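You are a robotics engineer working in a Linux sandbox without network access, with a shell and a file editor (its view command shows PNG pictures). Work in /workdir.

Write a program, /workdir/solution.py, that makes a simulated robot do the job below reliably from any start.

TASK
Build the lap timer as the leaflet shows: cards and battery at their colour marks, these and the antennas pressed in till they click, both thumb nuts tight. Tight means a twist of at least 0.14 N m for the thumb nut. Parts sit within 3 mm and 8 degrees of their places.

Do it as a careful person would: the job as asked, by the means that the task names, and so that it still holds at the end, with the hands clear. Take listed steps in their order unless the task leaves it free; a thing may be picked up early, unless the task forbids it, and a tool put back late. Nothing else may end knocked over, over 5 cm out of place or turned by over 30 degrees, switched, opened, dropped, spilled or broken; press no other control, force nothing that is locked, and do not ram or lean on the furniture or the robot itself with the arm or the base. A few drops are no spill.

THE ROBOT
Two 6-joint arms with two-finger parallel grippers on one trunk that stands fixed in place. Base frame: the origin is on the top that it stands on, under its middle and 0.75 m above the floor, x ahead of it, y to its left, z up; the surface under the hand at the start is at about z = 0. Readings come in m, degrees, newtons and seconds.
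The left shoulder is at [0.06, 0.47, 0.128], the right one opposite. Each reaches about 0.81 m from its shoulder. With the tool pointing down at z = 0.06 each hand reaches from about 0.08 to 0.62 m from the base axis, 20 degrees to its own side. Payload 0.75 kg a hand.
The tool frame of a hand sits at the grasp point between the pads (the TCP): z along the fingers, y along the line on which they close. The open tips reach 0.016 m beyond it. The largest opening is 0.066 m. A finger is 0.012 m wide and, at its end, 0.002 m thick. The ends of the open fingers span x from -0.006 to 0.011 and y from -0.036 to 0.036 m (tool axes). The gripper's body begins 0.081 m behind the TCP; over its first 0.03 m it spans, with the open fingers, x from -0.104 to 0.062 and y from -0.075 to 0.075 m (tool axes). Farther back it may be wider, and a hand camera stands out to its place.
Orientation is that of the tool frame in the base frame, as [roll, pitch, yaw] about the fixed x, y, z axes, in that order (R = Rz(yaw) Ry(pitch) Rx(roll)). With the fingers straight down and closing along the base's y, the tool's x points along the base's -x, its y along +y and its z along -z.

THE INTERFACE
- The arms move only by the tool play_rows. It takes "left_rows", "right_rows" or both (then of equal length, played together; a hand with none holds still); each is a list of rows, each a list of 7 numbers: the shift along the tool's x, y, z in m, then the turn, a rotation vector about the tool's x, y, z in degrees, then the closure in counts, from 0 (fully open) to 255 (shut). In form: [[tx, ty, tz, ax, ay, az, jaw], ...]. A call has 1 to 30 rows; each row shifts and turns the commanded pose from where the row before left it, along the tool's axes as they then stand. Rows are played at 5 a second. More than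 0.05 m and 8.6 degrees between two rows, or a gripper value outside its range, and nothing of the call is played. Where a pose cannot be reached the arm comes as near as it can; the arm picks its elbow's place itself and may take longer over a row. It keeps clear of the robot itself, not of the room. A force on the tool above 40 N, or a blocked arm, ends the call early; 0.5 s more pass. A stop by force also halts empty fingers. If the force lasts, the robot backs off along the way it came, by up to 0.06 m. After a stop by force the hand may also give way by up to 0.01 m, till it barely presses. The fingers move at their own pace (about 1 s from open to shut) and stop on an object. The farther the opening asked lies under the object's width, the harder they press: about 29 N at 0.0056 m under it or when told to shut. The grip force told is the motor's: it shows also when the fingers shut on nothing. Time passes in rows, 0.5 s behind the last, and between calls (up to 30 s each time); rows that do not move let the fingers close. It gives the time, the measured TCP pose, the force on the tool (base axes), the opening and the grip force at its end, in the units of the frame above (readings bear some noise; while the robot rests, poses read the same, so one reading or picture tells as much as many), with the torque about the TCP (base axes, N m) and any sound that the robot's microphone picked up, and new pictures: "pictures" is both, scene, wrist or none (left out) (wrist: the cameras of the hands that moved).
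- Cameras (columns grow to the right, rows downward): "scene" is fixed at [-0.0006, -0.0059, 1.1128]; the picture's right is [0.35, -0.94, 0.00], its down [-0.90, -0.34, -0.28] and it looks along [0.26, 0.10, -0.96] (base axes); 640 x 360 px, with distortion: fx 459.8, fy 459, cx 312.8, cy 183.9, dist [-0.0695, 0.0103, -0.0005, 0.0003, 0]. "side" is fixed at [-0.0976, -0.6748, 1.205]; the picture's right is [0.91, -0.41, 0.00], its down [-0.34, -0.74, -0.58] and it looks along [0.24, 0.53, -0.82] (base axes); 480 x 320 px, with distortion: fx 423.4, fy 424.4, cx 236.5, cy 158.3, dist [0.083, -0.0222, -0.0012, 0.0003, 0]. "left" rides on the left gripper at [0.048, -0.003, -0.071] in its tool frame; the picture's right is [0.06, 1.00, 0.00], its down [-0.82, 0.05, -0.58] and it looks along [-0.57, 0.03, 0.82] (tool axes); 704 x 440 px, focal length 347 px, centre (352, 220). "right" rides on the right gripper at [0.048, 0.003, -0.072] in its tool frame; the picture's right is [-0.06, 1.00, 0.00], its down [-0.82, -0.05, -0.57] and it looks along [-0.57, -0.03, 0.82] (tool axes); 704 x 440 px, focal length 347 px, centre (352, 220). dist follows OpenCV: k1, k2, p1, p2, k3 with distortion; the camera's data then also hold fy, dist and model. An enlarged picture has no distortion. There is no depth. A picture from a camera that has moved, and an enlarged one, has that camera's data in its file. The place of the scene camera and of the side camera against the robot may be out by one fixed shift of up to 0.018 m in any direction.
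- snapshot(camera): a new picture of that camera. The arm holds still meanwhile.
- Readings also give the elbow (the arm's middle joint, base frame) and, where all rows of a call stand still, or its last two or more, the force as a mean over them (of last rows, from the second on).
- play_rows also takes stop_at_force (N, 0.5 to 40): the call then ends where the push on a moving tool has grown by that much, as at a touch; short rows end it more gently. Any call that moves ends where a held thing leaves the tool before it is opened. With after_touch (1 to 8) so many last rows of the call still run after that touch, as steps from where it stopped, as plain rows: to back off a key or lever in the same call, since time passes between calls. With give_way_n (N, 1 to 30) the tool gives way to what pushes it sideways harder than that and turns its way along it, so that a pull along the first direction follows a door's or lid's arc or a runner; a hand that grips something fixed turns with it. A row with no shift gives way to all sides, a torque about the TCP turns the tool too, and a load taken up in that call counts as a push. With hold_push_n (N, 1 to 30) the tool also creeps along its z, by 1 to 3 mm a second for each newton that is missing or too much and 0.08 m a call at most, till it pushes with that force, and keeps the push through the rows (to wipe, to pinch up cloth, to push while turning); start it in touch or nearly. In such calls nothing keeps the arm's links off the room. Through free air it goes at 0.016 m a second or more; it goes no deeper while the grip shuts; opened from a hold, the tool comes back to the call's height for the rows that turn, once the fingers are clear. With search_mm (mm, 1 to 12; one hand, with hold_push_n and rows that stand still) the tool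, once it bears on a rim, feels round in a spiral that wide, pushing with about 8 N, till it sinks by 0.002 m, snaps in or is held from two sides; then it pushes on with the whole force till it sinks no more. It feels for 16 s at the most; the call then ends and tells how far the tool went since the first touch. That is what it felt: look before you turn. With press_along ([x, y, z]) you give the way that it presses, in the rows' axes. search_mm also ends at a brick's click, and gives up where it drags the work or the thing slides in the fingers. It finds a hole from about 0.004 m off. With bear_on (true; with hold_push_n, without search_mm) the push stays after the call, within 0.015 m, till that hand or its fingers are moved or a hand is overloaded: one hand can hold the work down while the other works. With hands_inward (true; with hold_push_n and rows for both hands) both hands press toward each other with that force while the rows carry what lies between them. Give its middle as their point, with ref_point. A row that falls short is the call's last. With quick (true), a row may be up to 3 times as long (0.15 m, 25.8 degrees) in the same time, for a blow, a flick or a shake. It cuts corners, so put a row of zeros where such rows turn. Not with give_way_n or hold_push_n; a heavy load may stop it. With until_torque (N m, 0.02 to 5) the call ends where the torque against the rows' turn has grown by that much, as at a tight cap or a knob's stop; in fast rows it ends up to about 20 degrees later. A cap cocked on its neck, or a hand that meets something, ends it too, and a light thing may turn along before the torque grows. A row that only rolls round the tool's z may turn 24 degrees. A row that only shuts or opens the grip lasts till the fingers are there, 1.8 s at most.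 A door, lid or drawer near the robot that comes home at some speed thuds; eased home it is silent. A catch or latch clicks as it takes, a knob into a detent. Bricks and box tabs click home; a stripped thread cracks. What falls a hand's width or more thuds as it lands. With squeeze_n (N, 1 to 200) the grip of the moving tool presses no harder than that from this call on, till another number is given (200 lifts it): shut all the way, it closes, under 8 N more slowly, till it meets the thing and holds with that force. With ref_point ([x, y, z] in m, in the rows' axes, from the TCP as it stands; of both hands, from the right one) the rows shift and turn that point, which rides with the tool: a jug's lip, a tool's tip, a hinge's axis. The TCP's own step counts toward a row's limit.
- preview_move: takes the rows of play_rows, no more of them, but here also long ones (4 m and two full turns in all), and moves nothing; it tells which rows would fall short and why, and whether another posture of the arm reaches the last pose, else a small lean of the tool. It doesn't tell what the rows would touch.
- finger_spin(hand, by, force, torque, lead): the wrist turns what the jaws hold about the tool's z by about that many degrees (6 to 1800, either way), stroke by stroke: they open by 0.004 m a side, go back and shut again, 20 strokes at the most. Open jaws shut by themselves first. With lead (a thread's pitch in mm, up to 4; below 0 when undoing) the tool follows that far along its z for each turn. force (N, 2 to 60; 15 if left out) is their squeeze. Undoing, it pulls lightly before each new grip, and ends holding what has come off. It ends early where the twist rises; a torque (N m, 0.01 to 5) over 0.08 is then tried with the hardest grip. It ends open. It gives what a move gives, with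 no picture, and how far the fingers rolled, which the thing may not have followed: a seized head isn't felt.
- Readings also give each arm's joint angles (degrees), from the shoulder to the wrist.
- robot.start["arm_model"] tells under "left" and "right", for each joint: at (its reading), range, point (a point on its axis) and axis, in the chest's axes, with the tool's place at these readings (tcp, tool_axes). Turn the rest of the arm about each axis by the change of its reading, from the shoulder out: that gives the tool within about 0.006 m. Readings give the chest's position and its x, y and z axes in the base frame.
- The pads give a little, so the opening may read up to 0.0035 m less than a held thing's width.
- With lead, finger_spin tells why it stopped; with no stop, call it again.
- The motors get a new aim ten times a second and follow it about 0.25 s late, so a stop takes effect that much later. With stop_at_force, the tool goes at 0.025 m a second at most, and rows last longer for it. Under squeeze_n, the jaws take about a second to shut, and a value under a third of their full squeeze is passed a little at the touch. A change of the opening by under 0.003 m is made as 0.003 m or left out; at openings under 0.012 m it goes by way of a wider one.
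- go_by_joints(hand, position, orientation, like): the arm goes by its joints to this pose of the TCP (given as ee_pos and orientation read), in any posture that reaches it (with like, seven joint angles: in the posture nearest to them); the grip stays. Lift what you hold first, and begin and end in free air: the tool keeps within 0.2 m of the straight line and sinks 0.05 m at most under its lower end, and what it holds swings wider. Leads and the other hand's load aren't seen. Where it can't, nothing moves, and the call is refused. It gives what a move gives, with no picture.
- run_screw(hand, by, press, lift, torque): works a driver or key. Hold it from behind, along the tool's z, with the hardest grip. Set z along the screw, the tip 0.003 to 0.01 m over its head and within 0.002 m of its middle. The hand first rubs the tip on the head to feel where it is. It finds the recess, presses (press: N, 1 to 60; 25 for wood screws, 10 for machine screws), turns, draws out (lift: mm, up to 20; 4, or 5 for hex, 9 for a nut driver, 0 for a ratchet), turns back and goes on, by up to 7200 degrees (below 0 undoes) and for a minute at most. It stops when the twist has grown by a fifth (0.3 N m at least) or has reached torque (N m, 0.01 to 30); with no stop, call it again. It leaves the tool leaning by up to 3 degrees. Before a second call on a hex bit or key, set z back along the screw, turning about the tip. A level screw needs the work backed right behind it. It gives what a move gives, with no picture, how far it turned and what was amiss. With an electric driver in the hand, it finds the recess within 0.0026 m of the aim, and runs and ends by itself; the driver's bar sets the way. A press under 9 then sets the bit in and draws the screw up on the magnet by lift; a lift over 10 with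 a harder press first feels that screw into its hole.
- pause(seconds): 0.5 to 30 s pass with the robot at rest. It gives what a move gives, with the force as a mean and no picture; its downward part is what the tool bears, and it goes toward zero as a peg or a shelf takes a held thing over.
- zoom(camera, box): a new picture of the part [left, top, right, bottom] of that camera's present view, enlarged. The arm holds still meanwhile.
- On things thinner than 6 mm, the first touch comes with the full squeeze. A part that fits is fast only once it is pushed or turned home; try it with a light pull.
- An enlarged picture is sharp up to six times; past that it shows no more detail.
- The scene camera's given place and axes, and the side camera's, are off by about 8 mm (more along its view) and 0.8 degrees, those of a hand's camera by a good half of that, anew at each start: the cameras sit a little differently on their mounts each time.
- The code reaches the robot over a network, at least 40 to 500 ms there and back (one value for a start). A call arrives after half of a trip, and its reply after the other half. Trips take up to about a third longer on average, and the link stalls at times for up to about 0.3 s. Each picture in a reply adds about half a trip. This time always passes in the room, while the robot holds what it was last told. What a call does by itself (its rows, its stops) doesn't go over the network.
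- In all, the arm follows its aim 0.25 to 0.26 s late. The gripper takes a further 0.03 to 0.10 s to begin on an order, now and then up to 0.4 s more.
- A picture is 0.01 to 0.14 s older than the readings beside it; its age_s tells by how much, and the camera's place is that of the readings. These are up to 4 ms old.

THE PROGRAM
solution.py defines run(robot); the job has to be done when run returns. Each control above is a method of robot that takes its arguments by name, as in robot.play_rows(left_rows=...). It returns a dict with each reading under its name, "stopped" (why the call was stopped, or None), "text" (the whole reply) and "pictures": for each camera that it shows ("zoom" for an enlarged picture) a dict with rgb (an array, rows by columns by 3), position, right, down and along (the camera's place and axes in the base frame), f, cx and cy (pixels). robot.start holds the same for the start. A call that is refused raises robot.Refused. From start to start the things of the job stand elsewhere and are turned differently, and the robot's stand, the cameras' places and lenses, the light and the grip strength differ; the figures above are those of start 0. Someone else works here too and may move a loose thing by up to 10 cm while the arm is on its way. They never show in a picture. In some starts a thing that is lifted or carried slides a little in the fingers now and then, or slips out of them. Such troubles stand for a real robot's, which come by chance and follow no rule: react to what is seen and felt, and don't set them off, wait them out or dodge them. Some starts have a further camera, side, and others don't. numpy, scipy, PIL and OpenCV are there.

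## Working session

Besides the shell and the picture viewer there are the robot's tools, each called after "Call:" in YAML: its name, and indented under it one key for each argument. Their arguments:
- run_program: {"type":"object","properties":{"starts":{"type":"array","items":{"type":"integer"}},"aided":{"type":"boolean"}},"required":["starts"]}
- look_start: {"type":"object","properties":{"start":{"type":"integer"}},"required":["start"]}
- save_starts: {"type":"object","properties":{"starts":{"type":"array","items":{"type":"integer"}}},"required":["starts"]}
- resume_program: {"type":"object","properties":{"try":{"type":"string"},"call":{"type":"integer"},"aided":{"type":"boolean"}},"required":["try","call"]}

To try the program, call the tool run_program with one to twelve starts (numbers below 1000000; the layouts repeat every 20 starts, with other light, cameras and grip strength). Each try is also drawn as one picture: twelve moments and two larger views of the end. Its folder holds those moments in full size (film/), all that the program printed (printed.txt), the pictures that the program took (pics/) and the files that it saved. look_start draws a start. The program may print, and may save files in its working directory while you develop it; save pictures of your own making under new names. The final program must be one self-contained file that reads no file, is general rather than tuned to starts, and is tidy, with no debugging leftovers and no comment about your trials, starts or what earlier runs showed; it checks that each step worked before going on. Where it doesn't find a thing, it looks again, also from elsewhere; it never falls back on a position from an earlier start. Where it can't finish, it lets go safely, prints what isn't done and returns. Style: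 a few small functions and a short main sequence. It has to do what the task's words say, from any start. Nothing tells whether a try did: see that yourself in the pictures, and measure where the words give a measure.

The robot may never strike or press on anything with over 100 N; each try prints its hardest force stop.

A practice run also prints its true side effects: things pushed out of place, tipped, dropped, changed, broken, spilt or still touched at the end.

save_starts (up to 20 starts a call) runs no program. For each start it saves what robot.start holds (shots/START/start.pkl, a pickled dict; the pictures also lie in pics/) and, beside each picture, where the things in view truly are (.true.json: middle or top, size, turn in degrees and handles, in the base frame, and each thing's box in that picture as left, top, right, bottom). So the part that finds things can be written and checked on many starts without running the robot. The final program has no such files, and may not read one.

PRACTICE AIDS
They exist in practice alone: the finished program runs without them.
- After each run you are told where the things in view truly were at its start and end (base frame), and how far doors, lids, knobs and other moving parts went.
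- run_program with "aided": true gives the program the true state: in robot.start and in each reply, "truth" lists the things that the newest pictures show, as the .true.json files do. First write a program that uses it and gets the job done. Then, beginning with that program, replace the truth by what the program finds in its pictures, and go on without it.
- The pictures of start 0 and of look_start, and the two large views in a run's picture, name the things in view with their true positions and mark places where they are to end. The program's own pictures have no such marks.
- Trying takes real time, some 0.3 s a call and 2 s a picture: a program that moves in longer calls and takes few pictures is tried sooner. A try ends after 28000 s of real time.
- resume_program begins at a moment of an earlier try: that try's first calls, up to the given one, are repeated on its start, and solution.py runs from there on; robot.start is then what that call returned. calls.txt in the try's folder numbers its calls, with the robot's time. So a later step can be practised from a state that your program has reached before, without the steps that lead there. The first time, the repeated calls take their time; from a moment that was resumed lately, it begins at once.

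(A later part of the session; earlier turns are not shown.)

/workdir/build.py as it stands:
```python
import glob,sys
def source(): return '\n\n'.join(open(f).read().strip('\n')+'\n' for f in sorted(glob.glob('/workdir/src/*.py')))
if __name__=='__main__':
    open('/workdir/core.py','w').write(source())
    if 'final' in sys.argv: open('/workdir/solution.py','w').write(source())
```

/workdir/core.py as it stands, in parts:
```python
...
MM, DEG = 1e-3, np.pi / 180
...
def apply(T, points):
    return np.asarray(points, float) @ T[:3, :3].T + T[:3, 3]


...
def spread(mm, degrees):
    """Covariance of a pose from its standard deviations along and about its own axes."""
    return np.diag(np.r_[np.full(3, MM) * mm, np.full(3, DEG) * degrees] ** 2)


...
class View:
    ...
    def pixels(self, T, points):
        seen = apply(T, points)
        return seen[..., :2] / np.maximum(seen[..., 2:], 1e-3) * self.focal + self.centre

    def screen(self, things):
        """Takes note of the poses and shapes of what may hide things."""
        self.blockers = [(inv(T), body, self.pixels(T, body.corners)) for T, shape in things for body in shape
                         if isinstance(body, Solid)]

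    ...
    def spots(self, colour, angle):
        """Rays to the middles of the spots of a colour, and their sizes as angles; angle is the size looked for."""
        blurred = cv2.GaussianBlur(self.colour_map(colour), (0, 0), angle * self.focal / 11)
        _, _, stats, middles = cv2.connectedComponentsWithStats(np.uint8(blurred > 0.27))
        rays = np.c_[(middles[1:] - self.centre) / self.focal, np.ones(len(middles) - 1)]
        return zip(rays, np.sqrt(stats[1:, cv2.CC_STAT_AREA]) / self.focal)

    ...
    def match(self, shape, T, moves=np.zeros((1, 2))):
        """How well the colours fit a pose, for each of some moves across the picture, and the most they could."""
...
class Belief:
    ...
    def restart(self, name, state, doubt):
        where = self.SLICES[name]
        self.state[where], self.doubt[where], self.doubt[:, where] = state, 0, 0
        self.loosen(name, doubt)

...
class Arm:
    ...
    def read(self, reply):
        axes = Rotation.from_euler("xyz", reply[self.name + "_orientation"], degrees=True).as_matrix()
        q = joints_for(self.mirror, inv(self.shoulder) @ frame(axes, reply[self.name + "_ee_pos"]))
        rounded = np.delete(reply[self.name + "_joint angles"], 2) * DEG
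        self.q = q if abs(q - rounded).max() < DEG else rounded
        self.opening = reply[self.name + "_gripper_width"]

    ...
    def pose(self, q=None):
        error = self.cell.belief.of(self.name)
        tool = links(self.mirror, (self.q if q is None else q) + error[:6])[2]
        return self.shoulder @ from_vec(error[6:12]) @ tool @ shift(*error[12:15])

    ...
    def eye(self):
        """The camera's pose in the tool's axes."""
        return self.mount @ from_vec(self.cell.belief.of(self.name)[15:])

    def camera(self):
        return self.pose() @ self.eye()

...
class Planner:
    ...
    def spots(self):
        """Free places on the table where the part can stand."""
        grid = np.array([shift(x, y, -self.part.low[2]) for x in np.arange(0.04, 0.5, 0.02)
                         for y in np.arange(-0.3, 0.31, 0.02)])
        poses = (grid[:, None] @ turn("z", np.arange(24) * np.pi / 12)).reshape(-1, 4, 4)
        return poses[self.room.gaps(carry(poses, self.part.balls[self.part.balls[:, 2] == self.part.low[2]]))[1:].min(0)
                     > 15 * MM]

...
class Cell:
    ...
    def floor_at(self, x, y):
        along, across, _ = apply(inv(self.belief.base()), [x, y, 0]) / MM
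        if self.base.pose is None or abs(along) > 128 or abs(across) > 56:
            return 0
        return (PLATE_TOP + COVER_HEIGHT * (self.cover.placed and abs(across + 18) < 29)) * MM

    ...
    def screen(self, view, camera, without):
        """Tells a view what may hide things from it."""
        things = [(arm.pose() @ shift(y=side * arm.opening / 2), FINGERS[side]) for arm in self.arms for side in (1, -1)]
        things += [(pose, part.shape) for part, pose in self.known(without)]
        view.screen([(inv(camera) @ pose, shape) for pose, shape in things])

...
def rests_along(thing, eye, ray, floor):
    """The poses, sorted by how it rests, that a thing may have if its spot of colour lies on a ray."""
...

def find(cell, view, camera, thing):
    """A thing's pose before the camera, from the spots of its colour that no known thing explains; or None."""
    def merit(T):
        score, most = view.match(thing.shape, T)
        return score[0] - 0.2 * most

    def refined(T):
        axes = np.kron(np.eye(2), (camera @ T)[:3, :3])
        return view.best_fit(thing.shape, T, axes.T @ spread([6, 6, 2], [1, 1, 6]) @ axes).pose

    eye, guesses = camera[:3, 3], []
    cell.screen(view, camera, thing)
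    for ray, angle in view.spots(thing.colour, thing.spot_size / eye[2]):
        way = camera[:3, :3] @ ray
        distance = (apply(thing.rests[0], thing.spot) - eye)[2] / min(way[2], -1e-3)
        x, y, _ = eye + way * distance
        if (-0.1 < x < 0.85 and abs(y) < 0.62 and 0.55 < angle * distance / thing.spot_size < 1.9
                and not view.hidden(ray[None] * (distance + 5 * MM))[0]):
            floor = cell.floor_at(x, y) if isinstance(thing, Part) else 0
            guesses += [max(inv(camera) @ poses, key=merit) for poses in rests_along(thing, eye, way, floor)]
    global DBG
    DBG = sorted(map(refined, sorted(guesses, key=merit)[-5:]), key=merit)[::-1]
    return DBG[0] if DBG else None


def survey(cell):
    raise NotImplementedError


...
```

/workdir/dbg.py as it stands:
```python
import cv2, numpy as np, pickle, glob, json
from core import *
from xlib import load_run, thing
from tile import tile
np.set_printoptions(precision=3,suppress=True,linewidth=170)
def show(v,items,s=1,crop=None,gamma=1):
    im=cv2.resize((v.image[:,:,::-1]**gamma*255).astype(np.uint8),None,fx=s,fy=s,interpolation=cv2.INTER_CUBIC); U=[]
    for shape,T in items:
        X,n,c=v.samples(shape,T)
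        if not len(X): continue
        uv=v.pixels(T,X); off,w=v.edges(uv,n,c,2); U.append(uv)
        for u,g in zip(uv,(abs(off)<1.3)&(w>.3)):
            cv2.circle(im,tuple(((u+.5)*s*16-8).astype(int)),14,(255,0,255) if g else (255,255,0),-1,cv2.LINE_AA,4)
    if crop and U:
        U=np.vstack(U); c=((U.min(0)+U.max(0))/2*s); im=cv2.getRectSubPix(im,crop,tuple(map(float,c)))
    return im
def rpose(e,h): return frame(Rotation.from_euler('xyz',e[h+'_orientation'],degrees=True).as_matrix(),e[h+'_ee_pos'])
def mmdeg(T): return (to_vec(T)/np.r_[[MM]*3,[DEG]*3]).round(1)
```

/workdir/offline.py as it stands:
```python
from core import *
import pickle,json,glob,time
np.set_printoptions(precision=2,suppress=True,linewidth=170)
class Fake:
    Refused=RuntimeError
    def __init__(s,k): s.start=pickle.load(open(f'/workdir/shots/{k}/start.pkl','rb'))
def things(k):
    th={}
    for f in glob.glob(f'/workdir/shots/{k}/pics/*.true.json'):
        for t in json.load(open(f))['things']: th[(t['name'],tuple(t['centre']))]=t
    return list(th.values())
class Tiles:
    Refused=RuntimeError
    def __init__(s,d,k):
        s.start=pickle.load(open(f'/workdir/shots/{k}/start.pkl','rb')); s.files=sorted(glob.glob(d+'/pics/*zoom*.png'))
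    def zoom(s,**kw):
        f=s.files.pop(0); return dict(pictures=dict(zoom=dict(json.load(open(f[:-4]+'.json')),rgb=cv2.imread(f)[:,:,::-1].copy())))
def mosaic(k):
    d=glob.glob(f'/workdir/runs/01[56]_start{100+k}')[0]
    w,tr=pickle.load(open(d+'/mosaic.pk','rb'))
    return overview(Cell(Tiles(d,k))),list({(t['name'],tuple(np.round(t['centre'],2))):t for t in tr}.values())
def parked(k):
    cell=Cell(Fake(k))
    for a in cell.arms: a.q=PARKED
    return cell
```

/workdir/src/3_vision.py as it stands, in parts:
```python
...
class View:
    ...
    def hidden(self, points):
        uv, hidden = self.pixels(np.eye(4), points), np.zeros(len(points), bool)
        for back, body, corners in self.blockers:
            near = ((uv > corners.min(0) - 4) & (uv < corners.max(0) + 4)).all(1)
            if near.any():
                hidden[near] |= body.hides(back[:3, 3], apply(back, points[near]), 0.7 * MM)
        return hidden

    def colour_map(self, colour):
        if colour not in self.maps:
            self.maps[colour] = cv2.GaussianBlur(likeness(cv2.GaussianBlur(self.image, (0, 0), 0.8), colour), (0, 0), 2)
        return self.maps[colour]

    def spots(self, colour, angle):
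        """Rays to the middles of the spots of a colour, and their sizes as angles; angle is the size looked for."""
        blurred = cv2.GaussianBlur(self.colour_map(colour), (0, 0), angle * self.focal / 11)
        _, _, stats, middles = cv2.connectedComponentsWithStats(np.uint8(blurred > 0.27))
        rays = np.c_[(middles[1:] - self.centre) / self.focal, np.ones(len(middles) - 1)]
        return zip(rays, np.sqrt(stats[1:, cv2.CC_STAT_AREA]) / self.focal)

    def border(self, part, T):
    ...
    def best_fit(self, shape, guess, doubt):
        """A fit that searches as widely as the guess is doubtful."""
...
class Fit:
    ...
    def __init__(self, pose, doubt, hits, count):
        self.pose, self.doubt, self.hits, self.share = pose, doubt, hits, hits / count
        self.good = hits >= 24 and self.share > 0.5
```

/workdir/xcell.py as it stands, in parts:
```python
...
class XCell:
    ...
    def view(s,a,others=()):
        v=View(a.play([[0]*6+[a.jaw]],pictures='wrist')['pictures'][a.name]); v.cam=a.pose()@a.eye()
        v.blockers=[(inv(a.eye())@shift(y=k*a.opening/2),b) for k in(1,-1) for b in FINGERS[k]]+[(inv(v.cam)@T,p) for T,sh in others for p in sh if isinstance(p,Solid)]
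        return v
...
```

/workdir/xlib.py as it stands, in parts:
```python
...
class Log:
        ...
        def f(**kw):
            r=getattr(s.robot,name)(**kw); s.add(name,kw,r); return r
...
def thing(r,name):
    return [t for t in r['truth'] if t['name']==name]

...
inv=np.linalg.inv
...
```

View /workdir/v/f3.jpg

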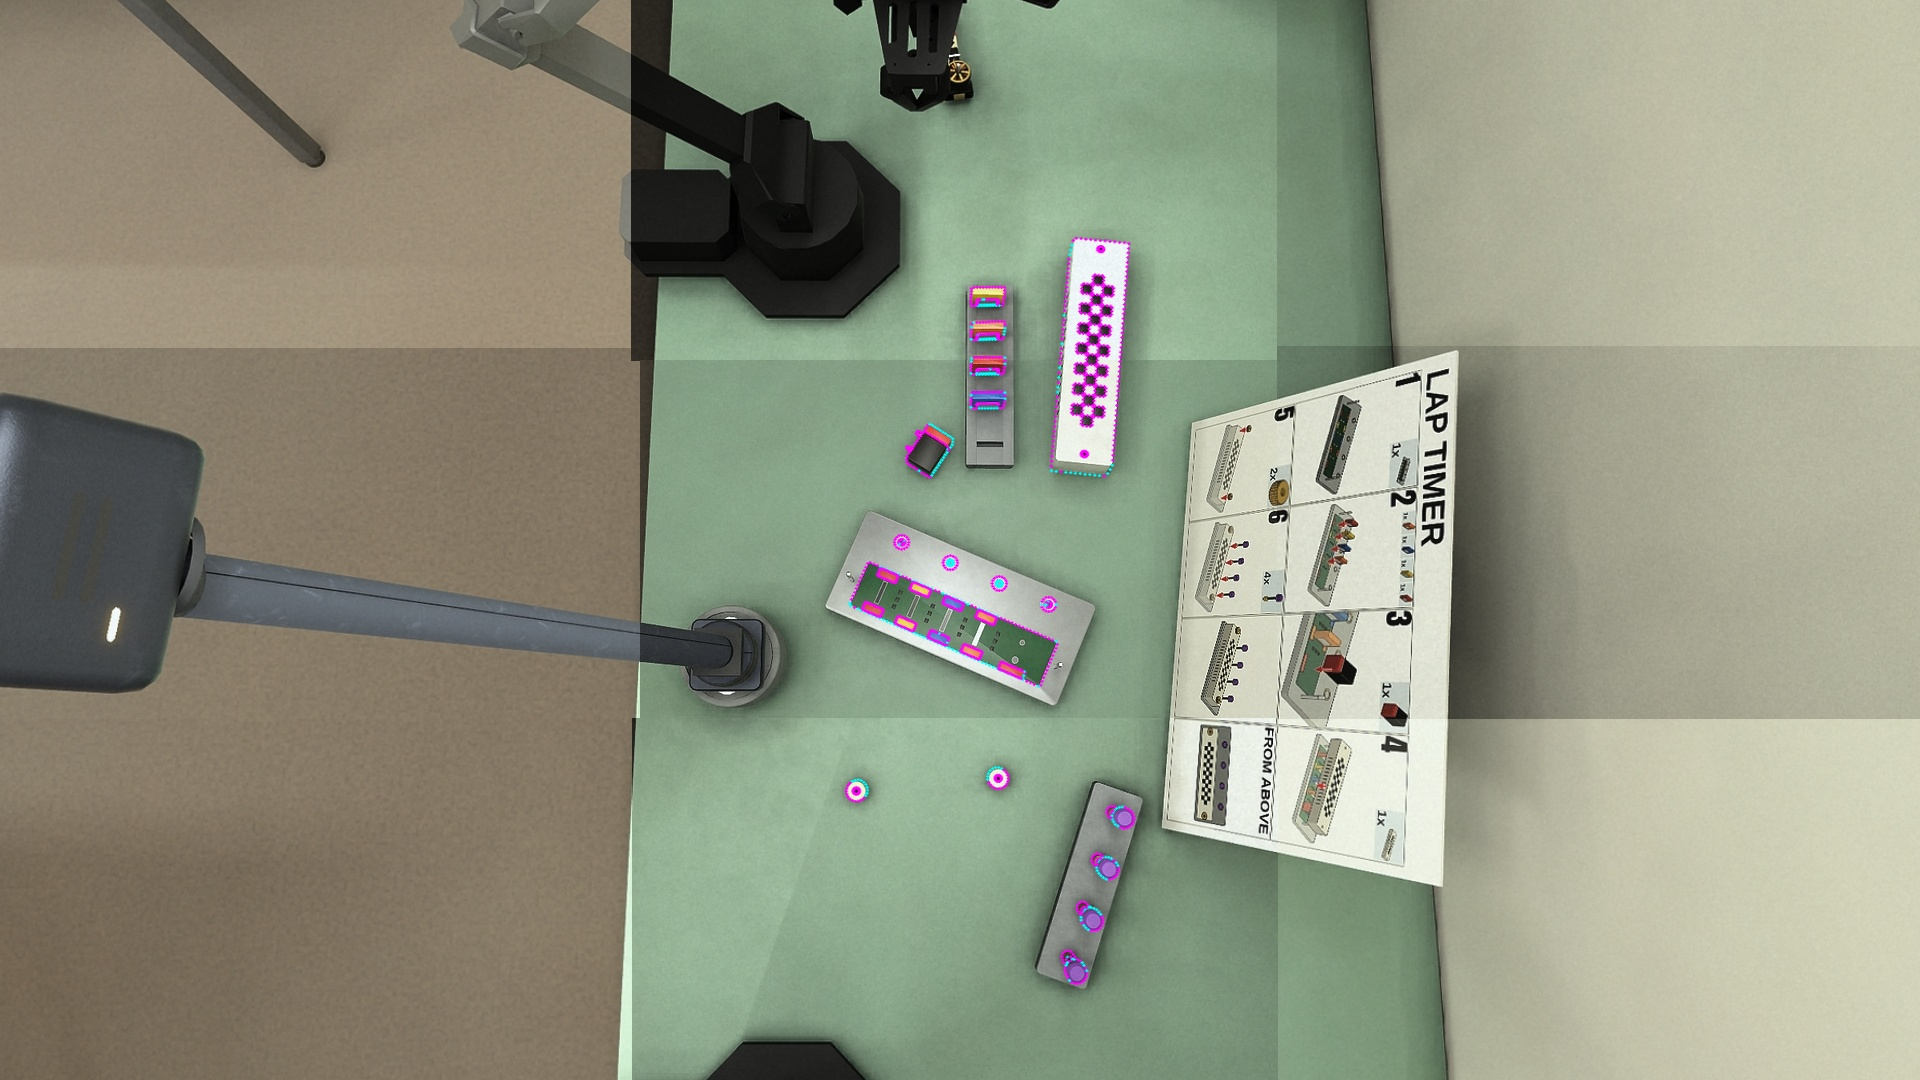

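```bash
cd /workdir && python3 -c "
from offline import *
for t in things(0): print({k:v for k,v in t.items() if k not in('box',)})
"; cat xlib.py | head -60; cat tile.py
```

```text
{'name': 'timer base', 'centre': [0.346, 0.02, 0.031], 'size': [0.256, 0.112, 0.062], 'yaw': -90.0, 'tilt': 0, 'foot_top_z': [0.0, 0.063]}
{'name': 'timer cover', 'centre': [0.461, 0.395, 0.02], 'size': [0.244, 0.058, 0.039], 'yaw': 115.0, 'tilt': 0, 'foot_top_z': [0.0, 0.039]}
{'name': 'receiver card', 'centre': [0.265, 0.308, 0.025], 'size': [0.034, 0.009, 0.037], 'yaw': -159.0, 'tilt': 0, 'foot_top_z': [0.007, 0.044]}
{'name': 'receiver card', 'centre': [0.238, 0.379, 0.025], 'size': [0.034, 0.009, 0.037], 'yaw': -159.0, 'tilt': 1, 'foot_top_z': [0.007, 0.044]}
{'name': 'receiver card', 'centre': [0.279, 0.273, 0.026], 'size': [0.034, 0.009, 0.037], 'yaw': -159.0, 'tilt': 0, 'foot_top_z': [0.007, 0.044]}
{'name': 'receiver card', 'centre': [0.251, 0.344, 0.025], 'size': [0.034, 0.009, 0.037], 'yaw': -159.0, 'tilt': 1, 'foot_top_z': [0.007, 0.044]}
{'name': 'timer battery', 'centre': [0.203, 0.129, 0.011], 'size': [0.044, 0.022, 0.037], 'yaw': -56.0, 'tilt': 90, 'foot_top_z': [0.0, 0.022]}
{'name': 'thumb nut', 'centre': [0.401, -0.19, 0.007], 'size': [0.02, 0.02, 0.013], 'yaw': 154.0, 'tilt': 0, 'foot_top_z': [0.0, 0.013]}
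{'name': 'thumb nut', 'centre': [0.124, -0.289, 0.007], 'size': [0.02, 0.02, 0.013], 'yaw': 78.0, 'tilt': 0, 'foot_top_z': [0.0, 0.013]}
{'name': 'antenna', 'centre': [0.342, -0.206, 0.043], 'size': [0.018, 0.018, 0.074], 'yaw': 177.0, 'tilt': 0, 'foot_top_z': [0.006, 0.08]}
{'name': 'antenna', 'centre': [0.34, -0.253, 0.043], 'size': [0.018, 0.018, 0.074], 'yaw': 177.0, 'tilt': 0, 'foot_top_z': [0.006, 0.08]}
{'name': 'antenna', 'centre': [0.337, -0.301, 0.043], 'size': [0.018, 0.018, 0.074], 'yaw': 177.0, 'tilt': 0, 'foot_top_z': [0.006, 0.08]}
{'name': 'antenna', 'centre': [0.334, -0.349, 0.043], 'size': [0.018, 0.018, 0.074], 'yaw': 177.0, 'tilt': 0, 'foot_top_z': [0.006, 0.08]}
{'name': 'antenna holder', 'centre': [0.338, -0.277, 0.007], 'size': [0.19, 0.05, 0.014], 'yaw': -93.0, 'tilt': 0, 'foot_top_z': [0.0, 0.014]}
{'name': 'card holder', 'centre': [0.269, 0.306, 0.007], 'size': [0.2, 0.05, 0.014], 'yaw': -69.0, 'tilt': 0, 'foot_top_z': [0.0, 0.014]}
{'name': 'leaflet', 'centre': [0.577, 0.006, 0.133], 'size': [0.42, 0.193, 0.265], 'yaw': -86.0, 'tilt': 0, 'foot_top_z': [0.0, 0.265]}
import numpy as np, pickle, os
from scipy.spatial.transform import Rotation as Rot
np.set_printoptions(precision=4,suppress=True,linewidth=160)
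def T_(R=None,p=None):
    T=np.eye(4)
    if R is not None: T[:3,:3]=R
    if p is not None: T[:3,3]=p
    return T
def rot(ax,deg): return Rot.from_euler(ax,deg,degrees=True).as_matrix()
def pose(r,h):
    return T_(rot('xyz',r[h+'_orientation']),r[h+'_ee_pos'])
def rows_to(A,B,jaw,step=0.03,ang=8):
    R0=A[:3,:3];d=B[:3,3]-A[:3,3]
    rv=Rot.from_matrix(R0.T@B[:3,:3]).as_rotvec()
    n=int(max(1,np.ceil(np.linalg.norm(d)/step),np.ceil(np.degrees(np.linalg.norm(rv))/ang)))
    rows=[];R=R0
    for i in range(n):
        rows.append([*(R.T@d/n),*np.degrees(rv/n),jaw]); R=R@Rot.from_rotvec(rv/n).as_matrix()
    return [[float(x) for x in r] for r in rows]
def down(yaw,tilt=0): return rot('z',yaw)@rot('y',-tilt)@rot('xyz',[180,0,180])
class Log:
    def __init__(s,robot):
        s.robot=robot; s.log=[]; s.start=robot.start; s.last=robot.start
        s.cmd={h:pose(robot.start,h) for h in('left','right')}; s.jaw={'left':0,'right':0}; s.add('start',{},robot.start)
    def add(s,name,kw,r):
        d={k:v for k,v in r.items() if k!='pictures'}
        d['pictures']={c:{k:v for k,v in p.items() if k!='rgb'} for c,p in r.get('pictures',{}).items()}
        d['call']=name; d['kw']=kw; d['n']=len(s.log); d['cmd']={h:T.copy() for h,T in getattr(s,'cmd',{}).items()}
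        s.log.append(d); pickle.dump(s.log,open('log.pkl','wb'))
        if 'left_ee_pos' in r: s.last=r
    def __getattr__(s,name):
        def f(**kw):
            r=getattr(s.robot,name)(**kw); s.add(name,kw,r); return r
        return f
    def go(s,h,T,jaw=None,step=0.03,ang=8,hold=0,**kw):
        if jaw is not None: s.jaw[h]=jaw
        rows=rows_to(s.cmd[h],T,s.jaw[h],step,ang)+[[0,0,0,0,0,0,s.jaw[h]]]*hold
        s.cmd[h]=T.copy()
        while len(rows)>30:
            s.play_rows(**{h+'_rows':rows[:30]}); rows=rows[30:]
        r=s.play_rows(**{h+'_rows':rows},**kw)
        if r['stopped']: print('STOPPED',r['stopped'])
        return r
    def brief(s,h,tag=''):
        r=s.last; M=pose(r,h); E=np.linalg.inv(s.cmd[h])@M
        print(f"{len(s.log)-1:3d} t{r['time']:.1f} {tag} {h[0]} pos",M[:3,3],'err mm',((M[:3,3]-s.cmd[h][:3,3])*1e3).round(1),'rot',np.degrees(Rot.from_matrix(M[:3,:3]@s.cmd[h][:3,:3].T).as_rotvec()).round(1),'F',r[h+'_contact_force'],'T',r[h+'_torque'],'w',r[h+'_gripper_width'],r[h+'_grip_force'],r.get('stopped') or '',[l for l in r['text'].split('\n') if not l.startswith(('time','left','right','chest'))])
def thing(r,name):
    return [t for t in r['truth'] if t['name']==name]

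def load_run(d):
    import glob, json, cv2
    d=glob.glob(f'/workdir/runs/{d}*')[0]
    log=pickle.load(open(d+'/log.pkl','rb'))
    files=sorted(glob.glob(d+'/pics/*.png'))
    used=set()
    metas={f:json.load(open(f[:-4]+'.json')) for f in files}
    for e in log:
        for c,p in e['pictures'].items():
            for f in files:
                m=metas[f]
import sys, cv2, numpy as np
def tile(files,out,cols=2,scale=1.0,labels=True):
    ims=[cv2.imread(f) if isinstance(f,str) else f for f in files]
    ims=[cv2.resize(i,None,fx=scale,fy=scale,interpolation=cv2.INTER_CUBIC if scale>1 else cv2.INTER_AREA) for i in ims]
    H=max(i.shape[0] for i in ims);W=max(i.shape[1] for i in ims)
    rows=(len(ims)+cols-1)//cols
    o=np.zeros((rows*H,cols*W,3),np.uint8)
    for k,i in enumerate(ims):
        y,x=k//cols*H,k%cols*W
        o[y:y+i.shape[0],x:x+i.shape[1]]=i
        if labels and isinstance(files[k],str): cv2.putText(o,files[k].split('/')[-1][:-4],(x+3,y+14),0,0.5,(255,0,255),1)
    cv2.imwrite(out,o)
if __name__=='__main__':
    tile(sys.argv[4:],sys.argv[1],int(sys.argv[2]),float(sys.argv[3]))
```

```bash
cd /workdir && cat > t4.py <<'E'
from offline import *
for k in range(20):
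    th=things(k); L=[t for t in th if t['name']=='leaflet']; b=[t for t in th if t['name']=='timer base']; c=[t for t in th if t['name']=='timer cover']; bt=[t for t in th if t['name']=='timer battery']
    print(k,[(t['centre'][:2],t['yaw']) for t in L[:1]+b[:1]+c[:1]+bt[:1]])
v,tr=mosaic(3)
hsv=cv2.cvtColor(v.image,cv2.COLOR_RGB2HSV)
print(hsv[482:504:3,1272:1290:3].reshape(-1,3).round(2)[::3])
v,tr=mosaic(4)
cv2.imwrite('v/a.jpg',np.vstack([v.image[:,:,::-1]*255,np.repeat(v.colour_map('dark')[:,:,None],3,2)*255])[::2,::2])
E
python3 t4.py
```

```text
0 [([0.577, 0.006], -86.0), ([0.346, 0.02], -90.0), ([0.461, 0.395], 115.0), ([0.203, 0.129], -56.0)]
1 [([0.61, 0.002], -87.0), ([0.346, -0.08], -90.0), ([0.351, 0.191], -81.0), ([0.219, -0.051], -99.0)]
2 [([0.587, -0.068], -94.0), ([0.287, -0.029], -36.0), ([0.482, 0.32], -119.0), ([0.213, 0.152], 75.0)]
3 [([0.547, 0.031], -96.0), ([0.227, 0.052], -23.0), ([0.365, 0.319], -96.0), ([0.192, 0.219], 57.0)]
4 [([0.579, -0.159], -93.0), ([0.312, -0.144], 177.0), ([0.554, 0.164], 16.0), ([0.284, 0.028], 126.0)]
5 [([0.528, -0.055], -93.0), ([0.256, -0.035], 178.0), ([0.349, 0.295], 92.0), ([0.039, 0.131], -3.0)]
6 [([0.553, -0.005], -85.0), ([0.29, -0.059], -175.0), ([0.373, 0.212], -83.0), ([0.262, 0.086], 157.0)]
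7 [([0.519, -0.123], -95.0), ([0.237, -0.027], -16.0), ([0.507, 0.246], 26.0), ([0.212, 0.166], -157.0)]
8 [([0.556, 0.074], -90.0), ([0.222, 0.026], 21.0), ([0.371, 0.277], 110.0), ([0.248, 0.195], -11.0)]
9 [([0.533, -0.189], -100.0), ([0.296, -0.13], -90.0), ([0.054, 0.194], -70.0), ([0.17, -0.014], 37.0)]
10 [([0.488, -0.171], -93.0), ([0.212, -0.084], -161.0), ([0.427, 0.236], 141.0), ([0.333, 0.047], -24.0)]
11 [([0.617, -0.027], -93.0), ([0.329, -0.044], 7.0), ([0.398, 0.247], -109.0), ([0.284, 0.071], -47.0)]
12 [([0.51, -0.041], -80.0), ([0.206, -0.163], -176.0), ([0.327, 0.357], -172.0), ([0.144, 0.035], 85.0)]
13 [([0.499, -0.135], -94.0), ([0.201, 0.006], 179.0), ([0.452, 0.186], 9.0), ([0.266, 0.169], -91.0)]
14 [([0.478, -0.093], -89.0), ([0.145, -0.15], 92.0), ([0.427, 0.329], -79.0), ([0.272, 0.056], 169.0)]
15 [([0.614, -0.004], -86.0), ([0.304, -0.068], -10.0), ([0.439, 0.27], 83.0), ([0.341, 0.075], -150.0)]
16 [([0.565, -0.146], -91.0), ([0.286, -0.036], 155.0), ([0.488, 0.277], 89.0), ([0.088, 0.091], -35.0)]
17 [([0.592, 0.105], -88.0), ([0.3, 0.05], -23.0), ([0.361, 0.334], 76.0), ([0.194, 0.233], 166.0)]
18 [([0.327, -0.066], -94.0), ([0.27, 0.223], 102.0), ([0.042, -0.08], -105.0)]
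19 [([0.609, -0.221], -93.0), ([0.321, -0.101], -164.0), ([0.523, 0.127], -3.0), ([0.152, -0.066], 113.0)]
[[81.82  0.05  0.93]
 [40.26  0.56  0.46]
 [43.08  0.55  0.23]
 [41.09  0.63  0.6 ]
 [39.34  0.62  0.34]
 [40.31  0.64  0.48]
 [38.44  0.63  0.35]
 [40.12  0.64  0.41]
 [38.33  0.58  0.44]
 [40.35  0.69  0.29]
 [38.63  0.59  0.44]
 [41.52  0.6   0.62]
 [38.33  0.53  0.49]
 [40.95  0.65  0.59]
 [40.36  0.6   0.31]
 [42.24  0.54  0.36]][ WARN:0@0.702] global loadsave.cpp:1063 imwrite_ Unsupported depth image for selected encoder is fallbacked to CV_8U.
```

View /workdir/v/a.jpg

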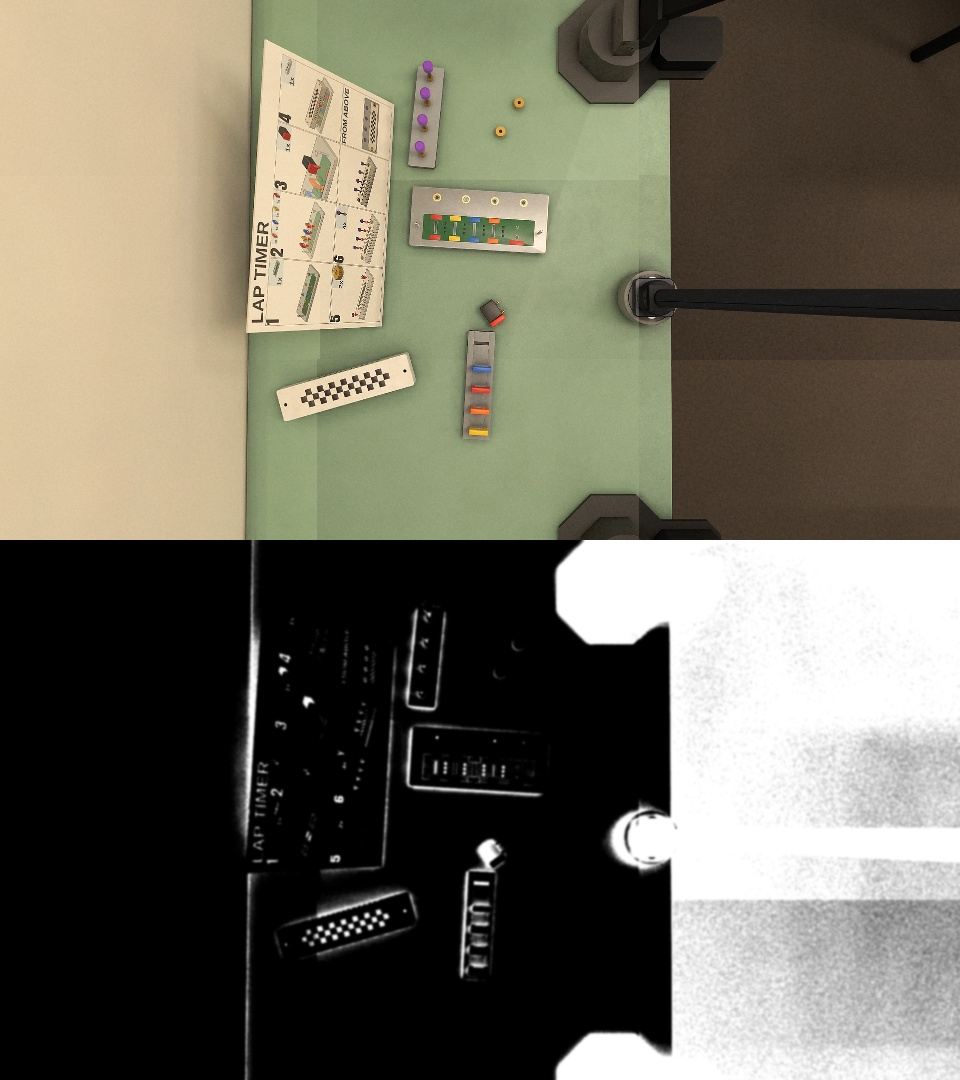

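```bash
cd /workdir && cat > t4.py <<'E'
from offline import *
import core
v,tr=mosaic(3); cell=parked(3); cam=v.told_pose; th=cell.leaflet; eye=cam[:3,3]
cell.screen(v,cam,th)
for ray,angle in v.spots('tan',th.spot_size/eye[2]):
    way=cam[:3,:3]@ray; d=(apply(th.rests[0],th.spot)-eye)[2]/way[2]
    if angle*d/th.spot_size>.3:
        print(v.pixels(np.eye(4),ray),eye+way*d,angle*d/th.spot_size)
        if eye[0]+way[0]*d>.4:
          for poses in rests_along(th,eye,way,0):
            for T in poses[85:92]: print(np.arctan2(T[1,0],T[0,0])/DEG,v.match(th.shape,inv(cam)@T))
print(cam)
E
python3 t4.py | tail -40
```

```text
-90.00000000000001 (array([26.51]), np.int64(258))
-87.0 (array([22.75]), np.int64(258))
[1347.2   534.53] [0.59 0.09 0.11] 0.4524974787641506
-105.0 (array([-0.49]), np.int64(258))
-101.99999999999997 (array([-5.19]), np.int64(258))
-99.00000000000001 (array([2.49]), np.int64(258))
-96.0 (array([0.91]), np.int64(258))
-92.99999999999997 (array([-0.42]), np.int64(258))
-90.00000000000001 (array([-1.55]), np.int64(258))
-87.0 (array([-1.91]), np.int64(258))
[1407.23  573.32] [0.64 0.06 0.11] 0.34645934670315864
-105.0 (array([1.64]), np.int64(258))
-101.99999999999997 (array([-1.32]), np.int64(258))
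-99.00000000000001 (array([-1.93]), np.int64(258))
-96.0 (array([1.07]), np.int64(258))
-92.99999999999997 (array([0.59]), np.int64(258))
-90.00000000000001 (array([1.39]), np.int64(258))
-87.0 (array([-0.48]), np.int64(258))
[985.26 616.82] [0.25 0.02 0.11] 0.7161142105585445
[1325.18  637.11] [ 0.56 -0.    0.11] 0.9782786929105346
-105.0 (array([4.83]), np.int64(252))
-101.99999999999997 (array([4.8]), np.int64(253))
-99.00000000000001 (array([0.52]), np.int64(253))
-96.0 (array([1.48]), np.int64(254))
-92.99999999999997 (array([7.05]), np.int64(255))
-90.00000000000001 (array([5.57]), np.int64(258))
-87.0 (array([4.75]), np.int64(258))
[971.07 650.66] [ 0.24 -0.01  0.11] 0.6991026171940736
[1110.32  811.06] [ 0.36 -0.15  0.11] 0.350595730271067
[ 56.69 972.85] [-0.55 -0.29  0.11] 6.683008543400412
[1096.36  858.29] [ 0.35 -0.19  0.11] 0.38722565240052176
[140.82 864.6 ] [-0.49 -0.2   0.11] 0.4014484468655687
[152.26 890.41] [-0.48 -0.22  0.11] 0.4022087816666014
[1081.68  906.91] [ 0.33 -0.24  0.11] 0.3818327100389186
[143.12 931.36] [-0.48 -0.25  0.11] 0.3467958262335579
[ 127.09 1064.89] [-0.48 -0.36  0.11] 0.4594117605751791
[[ 1.   -0.01  0.    0.21]
 [-0.01 -0.99  0.17 -0.08]
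 [-0.   -0.17 -0.99  1.04]
 [ 0.    0.    0.    1.  ]]
```

```bash
cd /workdir && python3 - <<'E'
import re
p='src/3_vision.py'; s=open(p).read()
s=s.replace('''        _, _, stats, middles = cv2.connectedComponentsWithStats(np.uint8(blurred > 0.27))
        rays = np.c_[(middles[1:] - self.centre) / self.focal, np.ones(len(middles) - 1)]
        return zip(rays, np.sqrt(stats[1:, cv2.CC_STAT_AREA]) / self.focal)
''','''        for level in (0.15, 0.32):
            _, _, stats, middles = cv2.connectedComponentsWithStats(np.uint8(blurred > level))
            rays = np.c_[(middles[1:] - self.centre) / self.focal, np.ones(len(middles) - 1)]
            yield from zip(rays, np.sqrt(stats[1:, cv2.CC_STAT_AREA]) / self.focal)
''')
open(p,'w').write(s)
p='src/8_finding.py'; s=open(p).read()
a=s.index('def find('); b=s.index('def survey(')
s=s[:a]+'''def find(cell, view, camera, thing):
    """A thing's pose before the camera, from the spots of its colour that no known thing explains; or None."""
    def merit(T):
        score, most = view.match(thing.shape, T, np.array(list(itertools.product((-4, 0, 4), repeat=2))))
        return score.max() / (most + 30)

    def refined(T):
        axes = np.kron(np.eye(2), (camera @ T)[:3, :3])
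        fit = view.best_fit(thing.shape, T, axes.T @ spread([6, 6, 2], [1, 1, 6]) @ axes)
        return merit(fit.pose) + fit.hits / (fit.count + 30), fit.pose

    eye, guesses = camera[:3, 3], []
    cell.screen(view, camera, thing)
    for ray, angle in view.spots(thing.colour, thing.spot_size / eye[2]):
        way = camera[:3, :3] @ ray
        distance = (apply(thing.rests[0], thing.spot) - eye)[2] / min(way[2], -1e-3)
        x, y, _ = eye + way * distance
        if (-0.1 < x < 0.85 and abs(y) < 0.62 and 0.55 < angle * distance / thing.spot_size < 1.9
                and not view.hidden(ray[None] * (distance + 5 * MM))[0]):
            floor = cell.floor_at(x, y) if isinstance(thing, Part) else 0
            guesses += [max(inv(camera) @ poses, key=merit) for poses in rests_along(thing, eye, way, floor)]
    global DBG
    DBG = sorted(map(refined, sorted(guesses, key=merit)[-8:]), key=lambda option: -option[0])
    return DBG[0][1] if DBG else None


'''+s[b:]
open(p,'w').write(s)
p='src/3_vision.py'; s=open(p).read()
s=s.replace('''        self.pose, self.doubt, self.hits, self.share = pose, doubt, hits, hits / count
''','''        self.pose, self.doubt, self.hits, self.count, self.share = pose, doubt, hits, count, hits / count
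''')
open(p,'w').write(s)
E
python3 build.py
cat > t2.py <<'E'
from offline import *
import core
from dbg import show
import sys
for k in map(int,sys.argv[1:]):
    v,tr=mosaic(k); cell=parked(k); cam=v.told_pose; out=[]; items=[]; t0=time.time()
    for th in [cell.leaflet,cell.base,*cell.parts]:
        T=find(cell,v,cam,th); F=core.DBG
        if T is None: out.append(f'{th.name}:NONE'); continue
        th.pose=cam@T
        if th is cell.base: cell.belief.restart('base',[*th.pose[:2,3],np.arctan2(th.pose[1,0],th.pose[0,0])],0); off=th.pose[:2,3]-[t for t in tr if t['name']=='timer base'][0]['centre'][:2]
        c=apply(th.pose,(th.low+th.high)/2); nm=th.name.split()[-1] if 'card' in th.name else th.name.rstrip(' 1234')
        d=min([norm(c[:2]-t['centre'][:2]-(0 if th is cell.leaflet else off)) for t in tr if nm in t['name'] and 'holder' not in t['name']]+[9])
        others=[m for m,f in F if norm(f[:3,3]-T[:3,3])>.02 or abs(f[:3,2]@T[:3,2])<.8 or (nm=='battery' and f[:3,2]@T[:3,2]<.8)]
        ex=''
        if nm=='battery':
            t=[t for t in tr if 'battery' in t['name']][0]; ex=' yaw%.0f,%.0f'%((np.arctan2(th.pose[1,1],th.pose[0,1])/DEG-t['yaw']+180)%360-180,th.pose[2,0])
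        out.append(f"{th.name[:2]}{'' if th.pose[2,2]>.9 else '_'}{'!%.0fmm'%(d*1000) if d>(.04 if th is cell.leaflet else .007) else ''}{F[0][0]*100:.0f}"+(f"[{others[0]*100:.0f}]" if others and th.name not in('antenna 1','antenna 2','antenna 3','thumb nut 1') else '')+ex)
        items.append((th.shape,T))
    print(k,f'{time.time()-t0:.0f}s',' '.join(out),flush=True); v.blockers=[]; cv2.imwrite(f'v/f{k}.jpg',show(v,items))
E
export OMP_NUM_THREADS=1; python3 t2.py 0 1 2 3 4 5 6 7 8 9 > v/o1.txt & python3 t2.py 10 11 12 13 14 15 16 17 18 19 > v/o2.txt; wait; cat v/o1.txt v/o2.txt
```

```text
0 17s le_133[28] ba114[9] re71[64] ye69[54] bl72[53] or72[52] ba_96[70] yaw-180,1 co146[30] th76 th73[54] an87 an82 an80 an74[52]
1 19s le_109[36] ba134[34] re78[55] ye77[30] bl76[24] or80[41] ba_92[70] yaw179,1 co150[26] th82 th78[65] an110 an109 an105 an104[50]
2 19s le_87[36] ba130[34] re73[48] ye68[42] bl74[45] or73[38] ba_99[77] yaw178,1 co141[30] th75 th74[62] an90 an87 an87 an84[51]
3 16s le_86[22] ba118[34] re77[64] ye81[64] bl87[62] or79[65] ba_82[61] yaw180,1 co145[122] th70 th57[34] an76 an72 an69 an67[49]
4 20s le_90[60] ba129[36] re76[58] ye70[53] bl73[43] or76[51] ba_85[57] yaw179,1 co136[33] th77 th76[64] an104 an100 an92 an89[52]
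5 18s le_116[46] ba135[39] re77[48] ye73[38] bl76[33] or81[34] ba_81[59] yaw177,1 co144[37] th75 th73[56] an99 an98 an84 an79[56]
6 18s le_101[27] ba132[36] re80[63] ye83[45] bl73[38] or79[45] ba_88[71] yaw180,1 co148[74] th79 th77[42] an106 an104 an103 an101[50]
7 18s le_105[46] ba129[36] re79[66] ye78[50] bl79[59] or79[48] ba_89[70] yaw179,1 co144[31] th72 th70[64] an73 an71 an70 an69[52]
8 17s le_87[34] ba120[35] re81[69] ye83[58] bl75[66] or75[60] ba_97[77] yaw-180,1 co147[58] th77 th71[51] an96 an95 an93 an92[48]
9 20s le_118[78] ba132[34] re78[61] ye80[56] bl84[28] or83[46] ba_91[72] yaw180,1 co149[21] th79 th75[56] an109 an107 an106 an100[57]
10 20s le_99[36] ba137[37] re78[42] ye81[43] bl74[37] or81[44] ba_84[67] yaw180,1 co148[30] th78 th77[59] an112 an111 an108 an106[56]
11 22s le_103[34] ba132[35] re89[41] ye80[29] bl81[27] or85[45] ba_83[64] yaw179,1 co147[32] th88 th79[67] an110 an108 an106 an105[58]
12 21s le_86[17] ba140[37] re82[61] ye!8mm83[37] bl80[36] or!7mm79[36] ba_86[68] yaw-178,1 co!9mm149[31] th84 th75[73] an114 an112 an107 an106[67]
13 18s le_93[33] ba121[37] re72[57] ye85[48] bl69[39] or81[48] ba_78[58] yaw180,1 co148[28] th76 th75[57] an97 an95 an94 an93[48]
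14 17s le_141[52] ba124[39] re75[59] ye80[46] bl72[36] or79[49] ba_84[60] yaw-180,1 co151[32] th80 th78[73] an111 an109 an98 an93[63]
15 18s le_114[24] ba129[39] re68[58] ye89[54] bl69[39] or78[57] ba_89[69] yaw-179,1 co149[31] th78 th77[63] an111 an110 an103 an92[56]
16 19s le_101[28] ba122[36] re69[47] ye81[41] bl67[32] or69[37] ba_74[66] yaw-179,1 co140[29] th78 th75[57] an88 an83 an80 an79[64]
17 18s le_73[25] ba109[35] re78[64] ye!7mm78[58] bl66[40] or83[60] ba57[55] yaw-179,0 co145[26] th82 th81[45] an102 an101 an98 an97[54]
18 20s le_82[32] ba118[34] re68[51] ye75[48] bl58[50] or75[50] ba_71[47] yaw180,1 co144[33] th!8mm78 th78[50] an!10mm87 an86 an!8mm85 an!9mm82[44]
19 21s le_81[26] ba115[44] re75[69] ye71[46] bl74[36] or80[51] ba_99[76] yaw179,1 co142[32] th83 th81[75] an103 an100 an100 an96[56]
```

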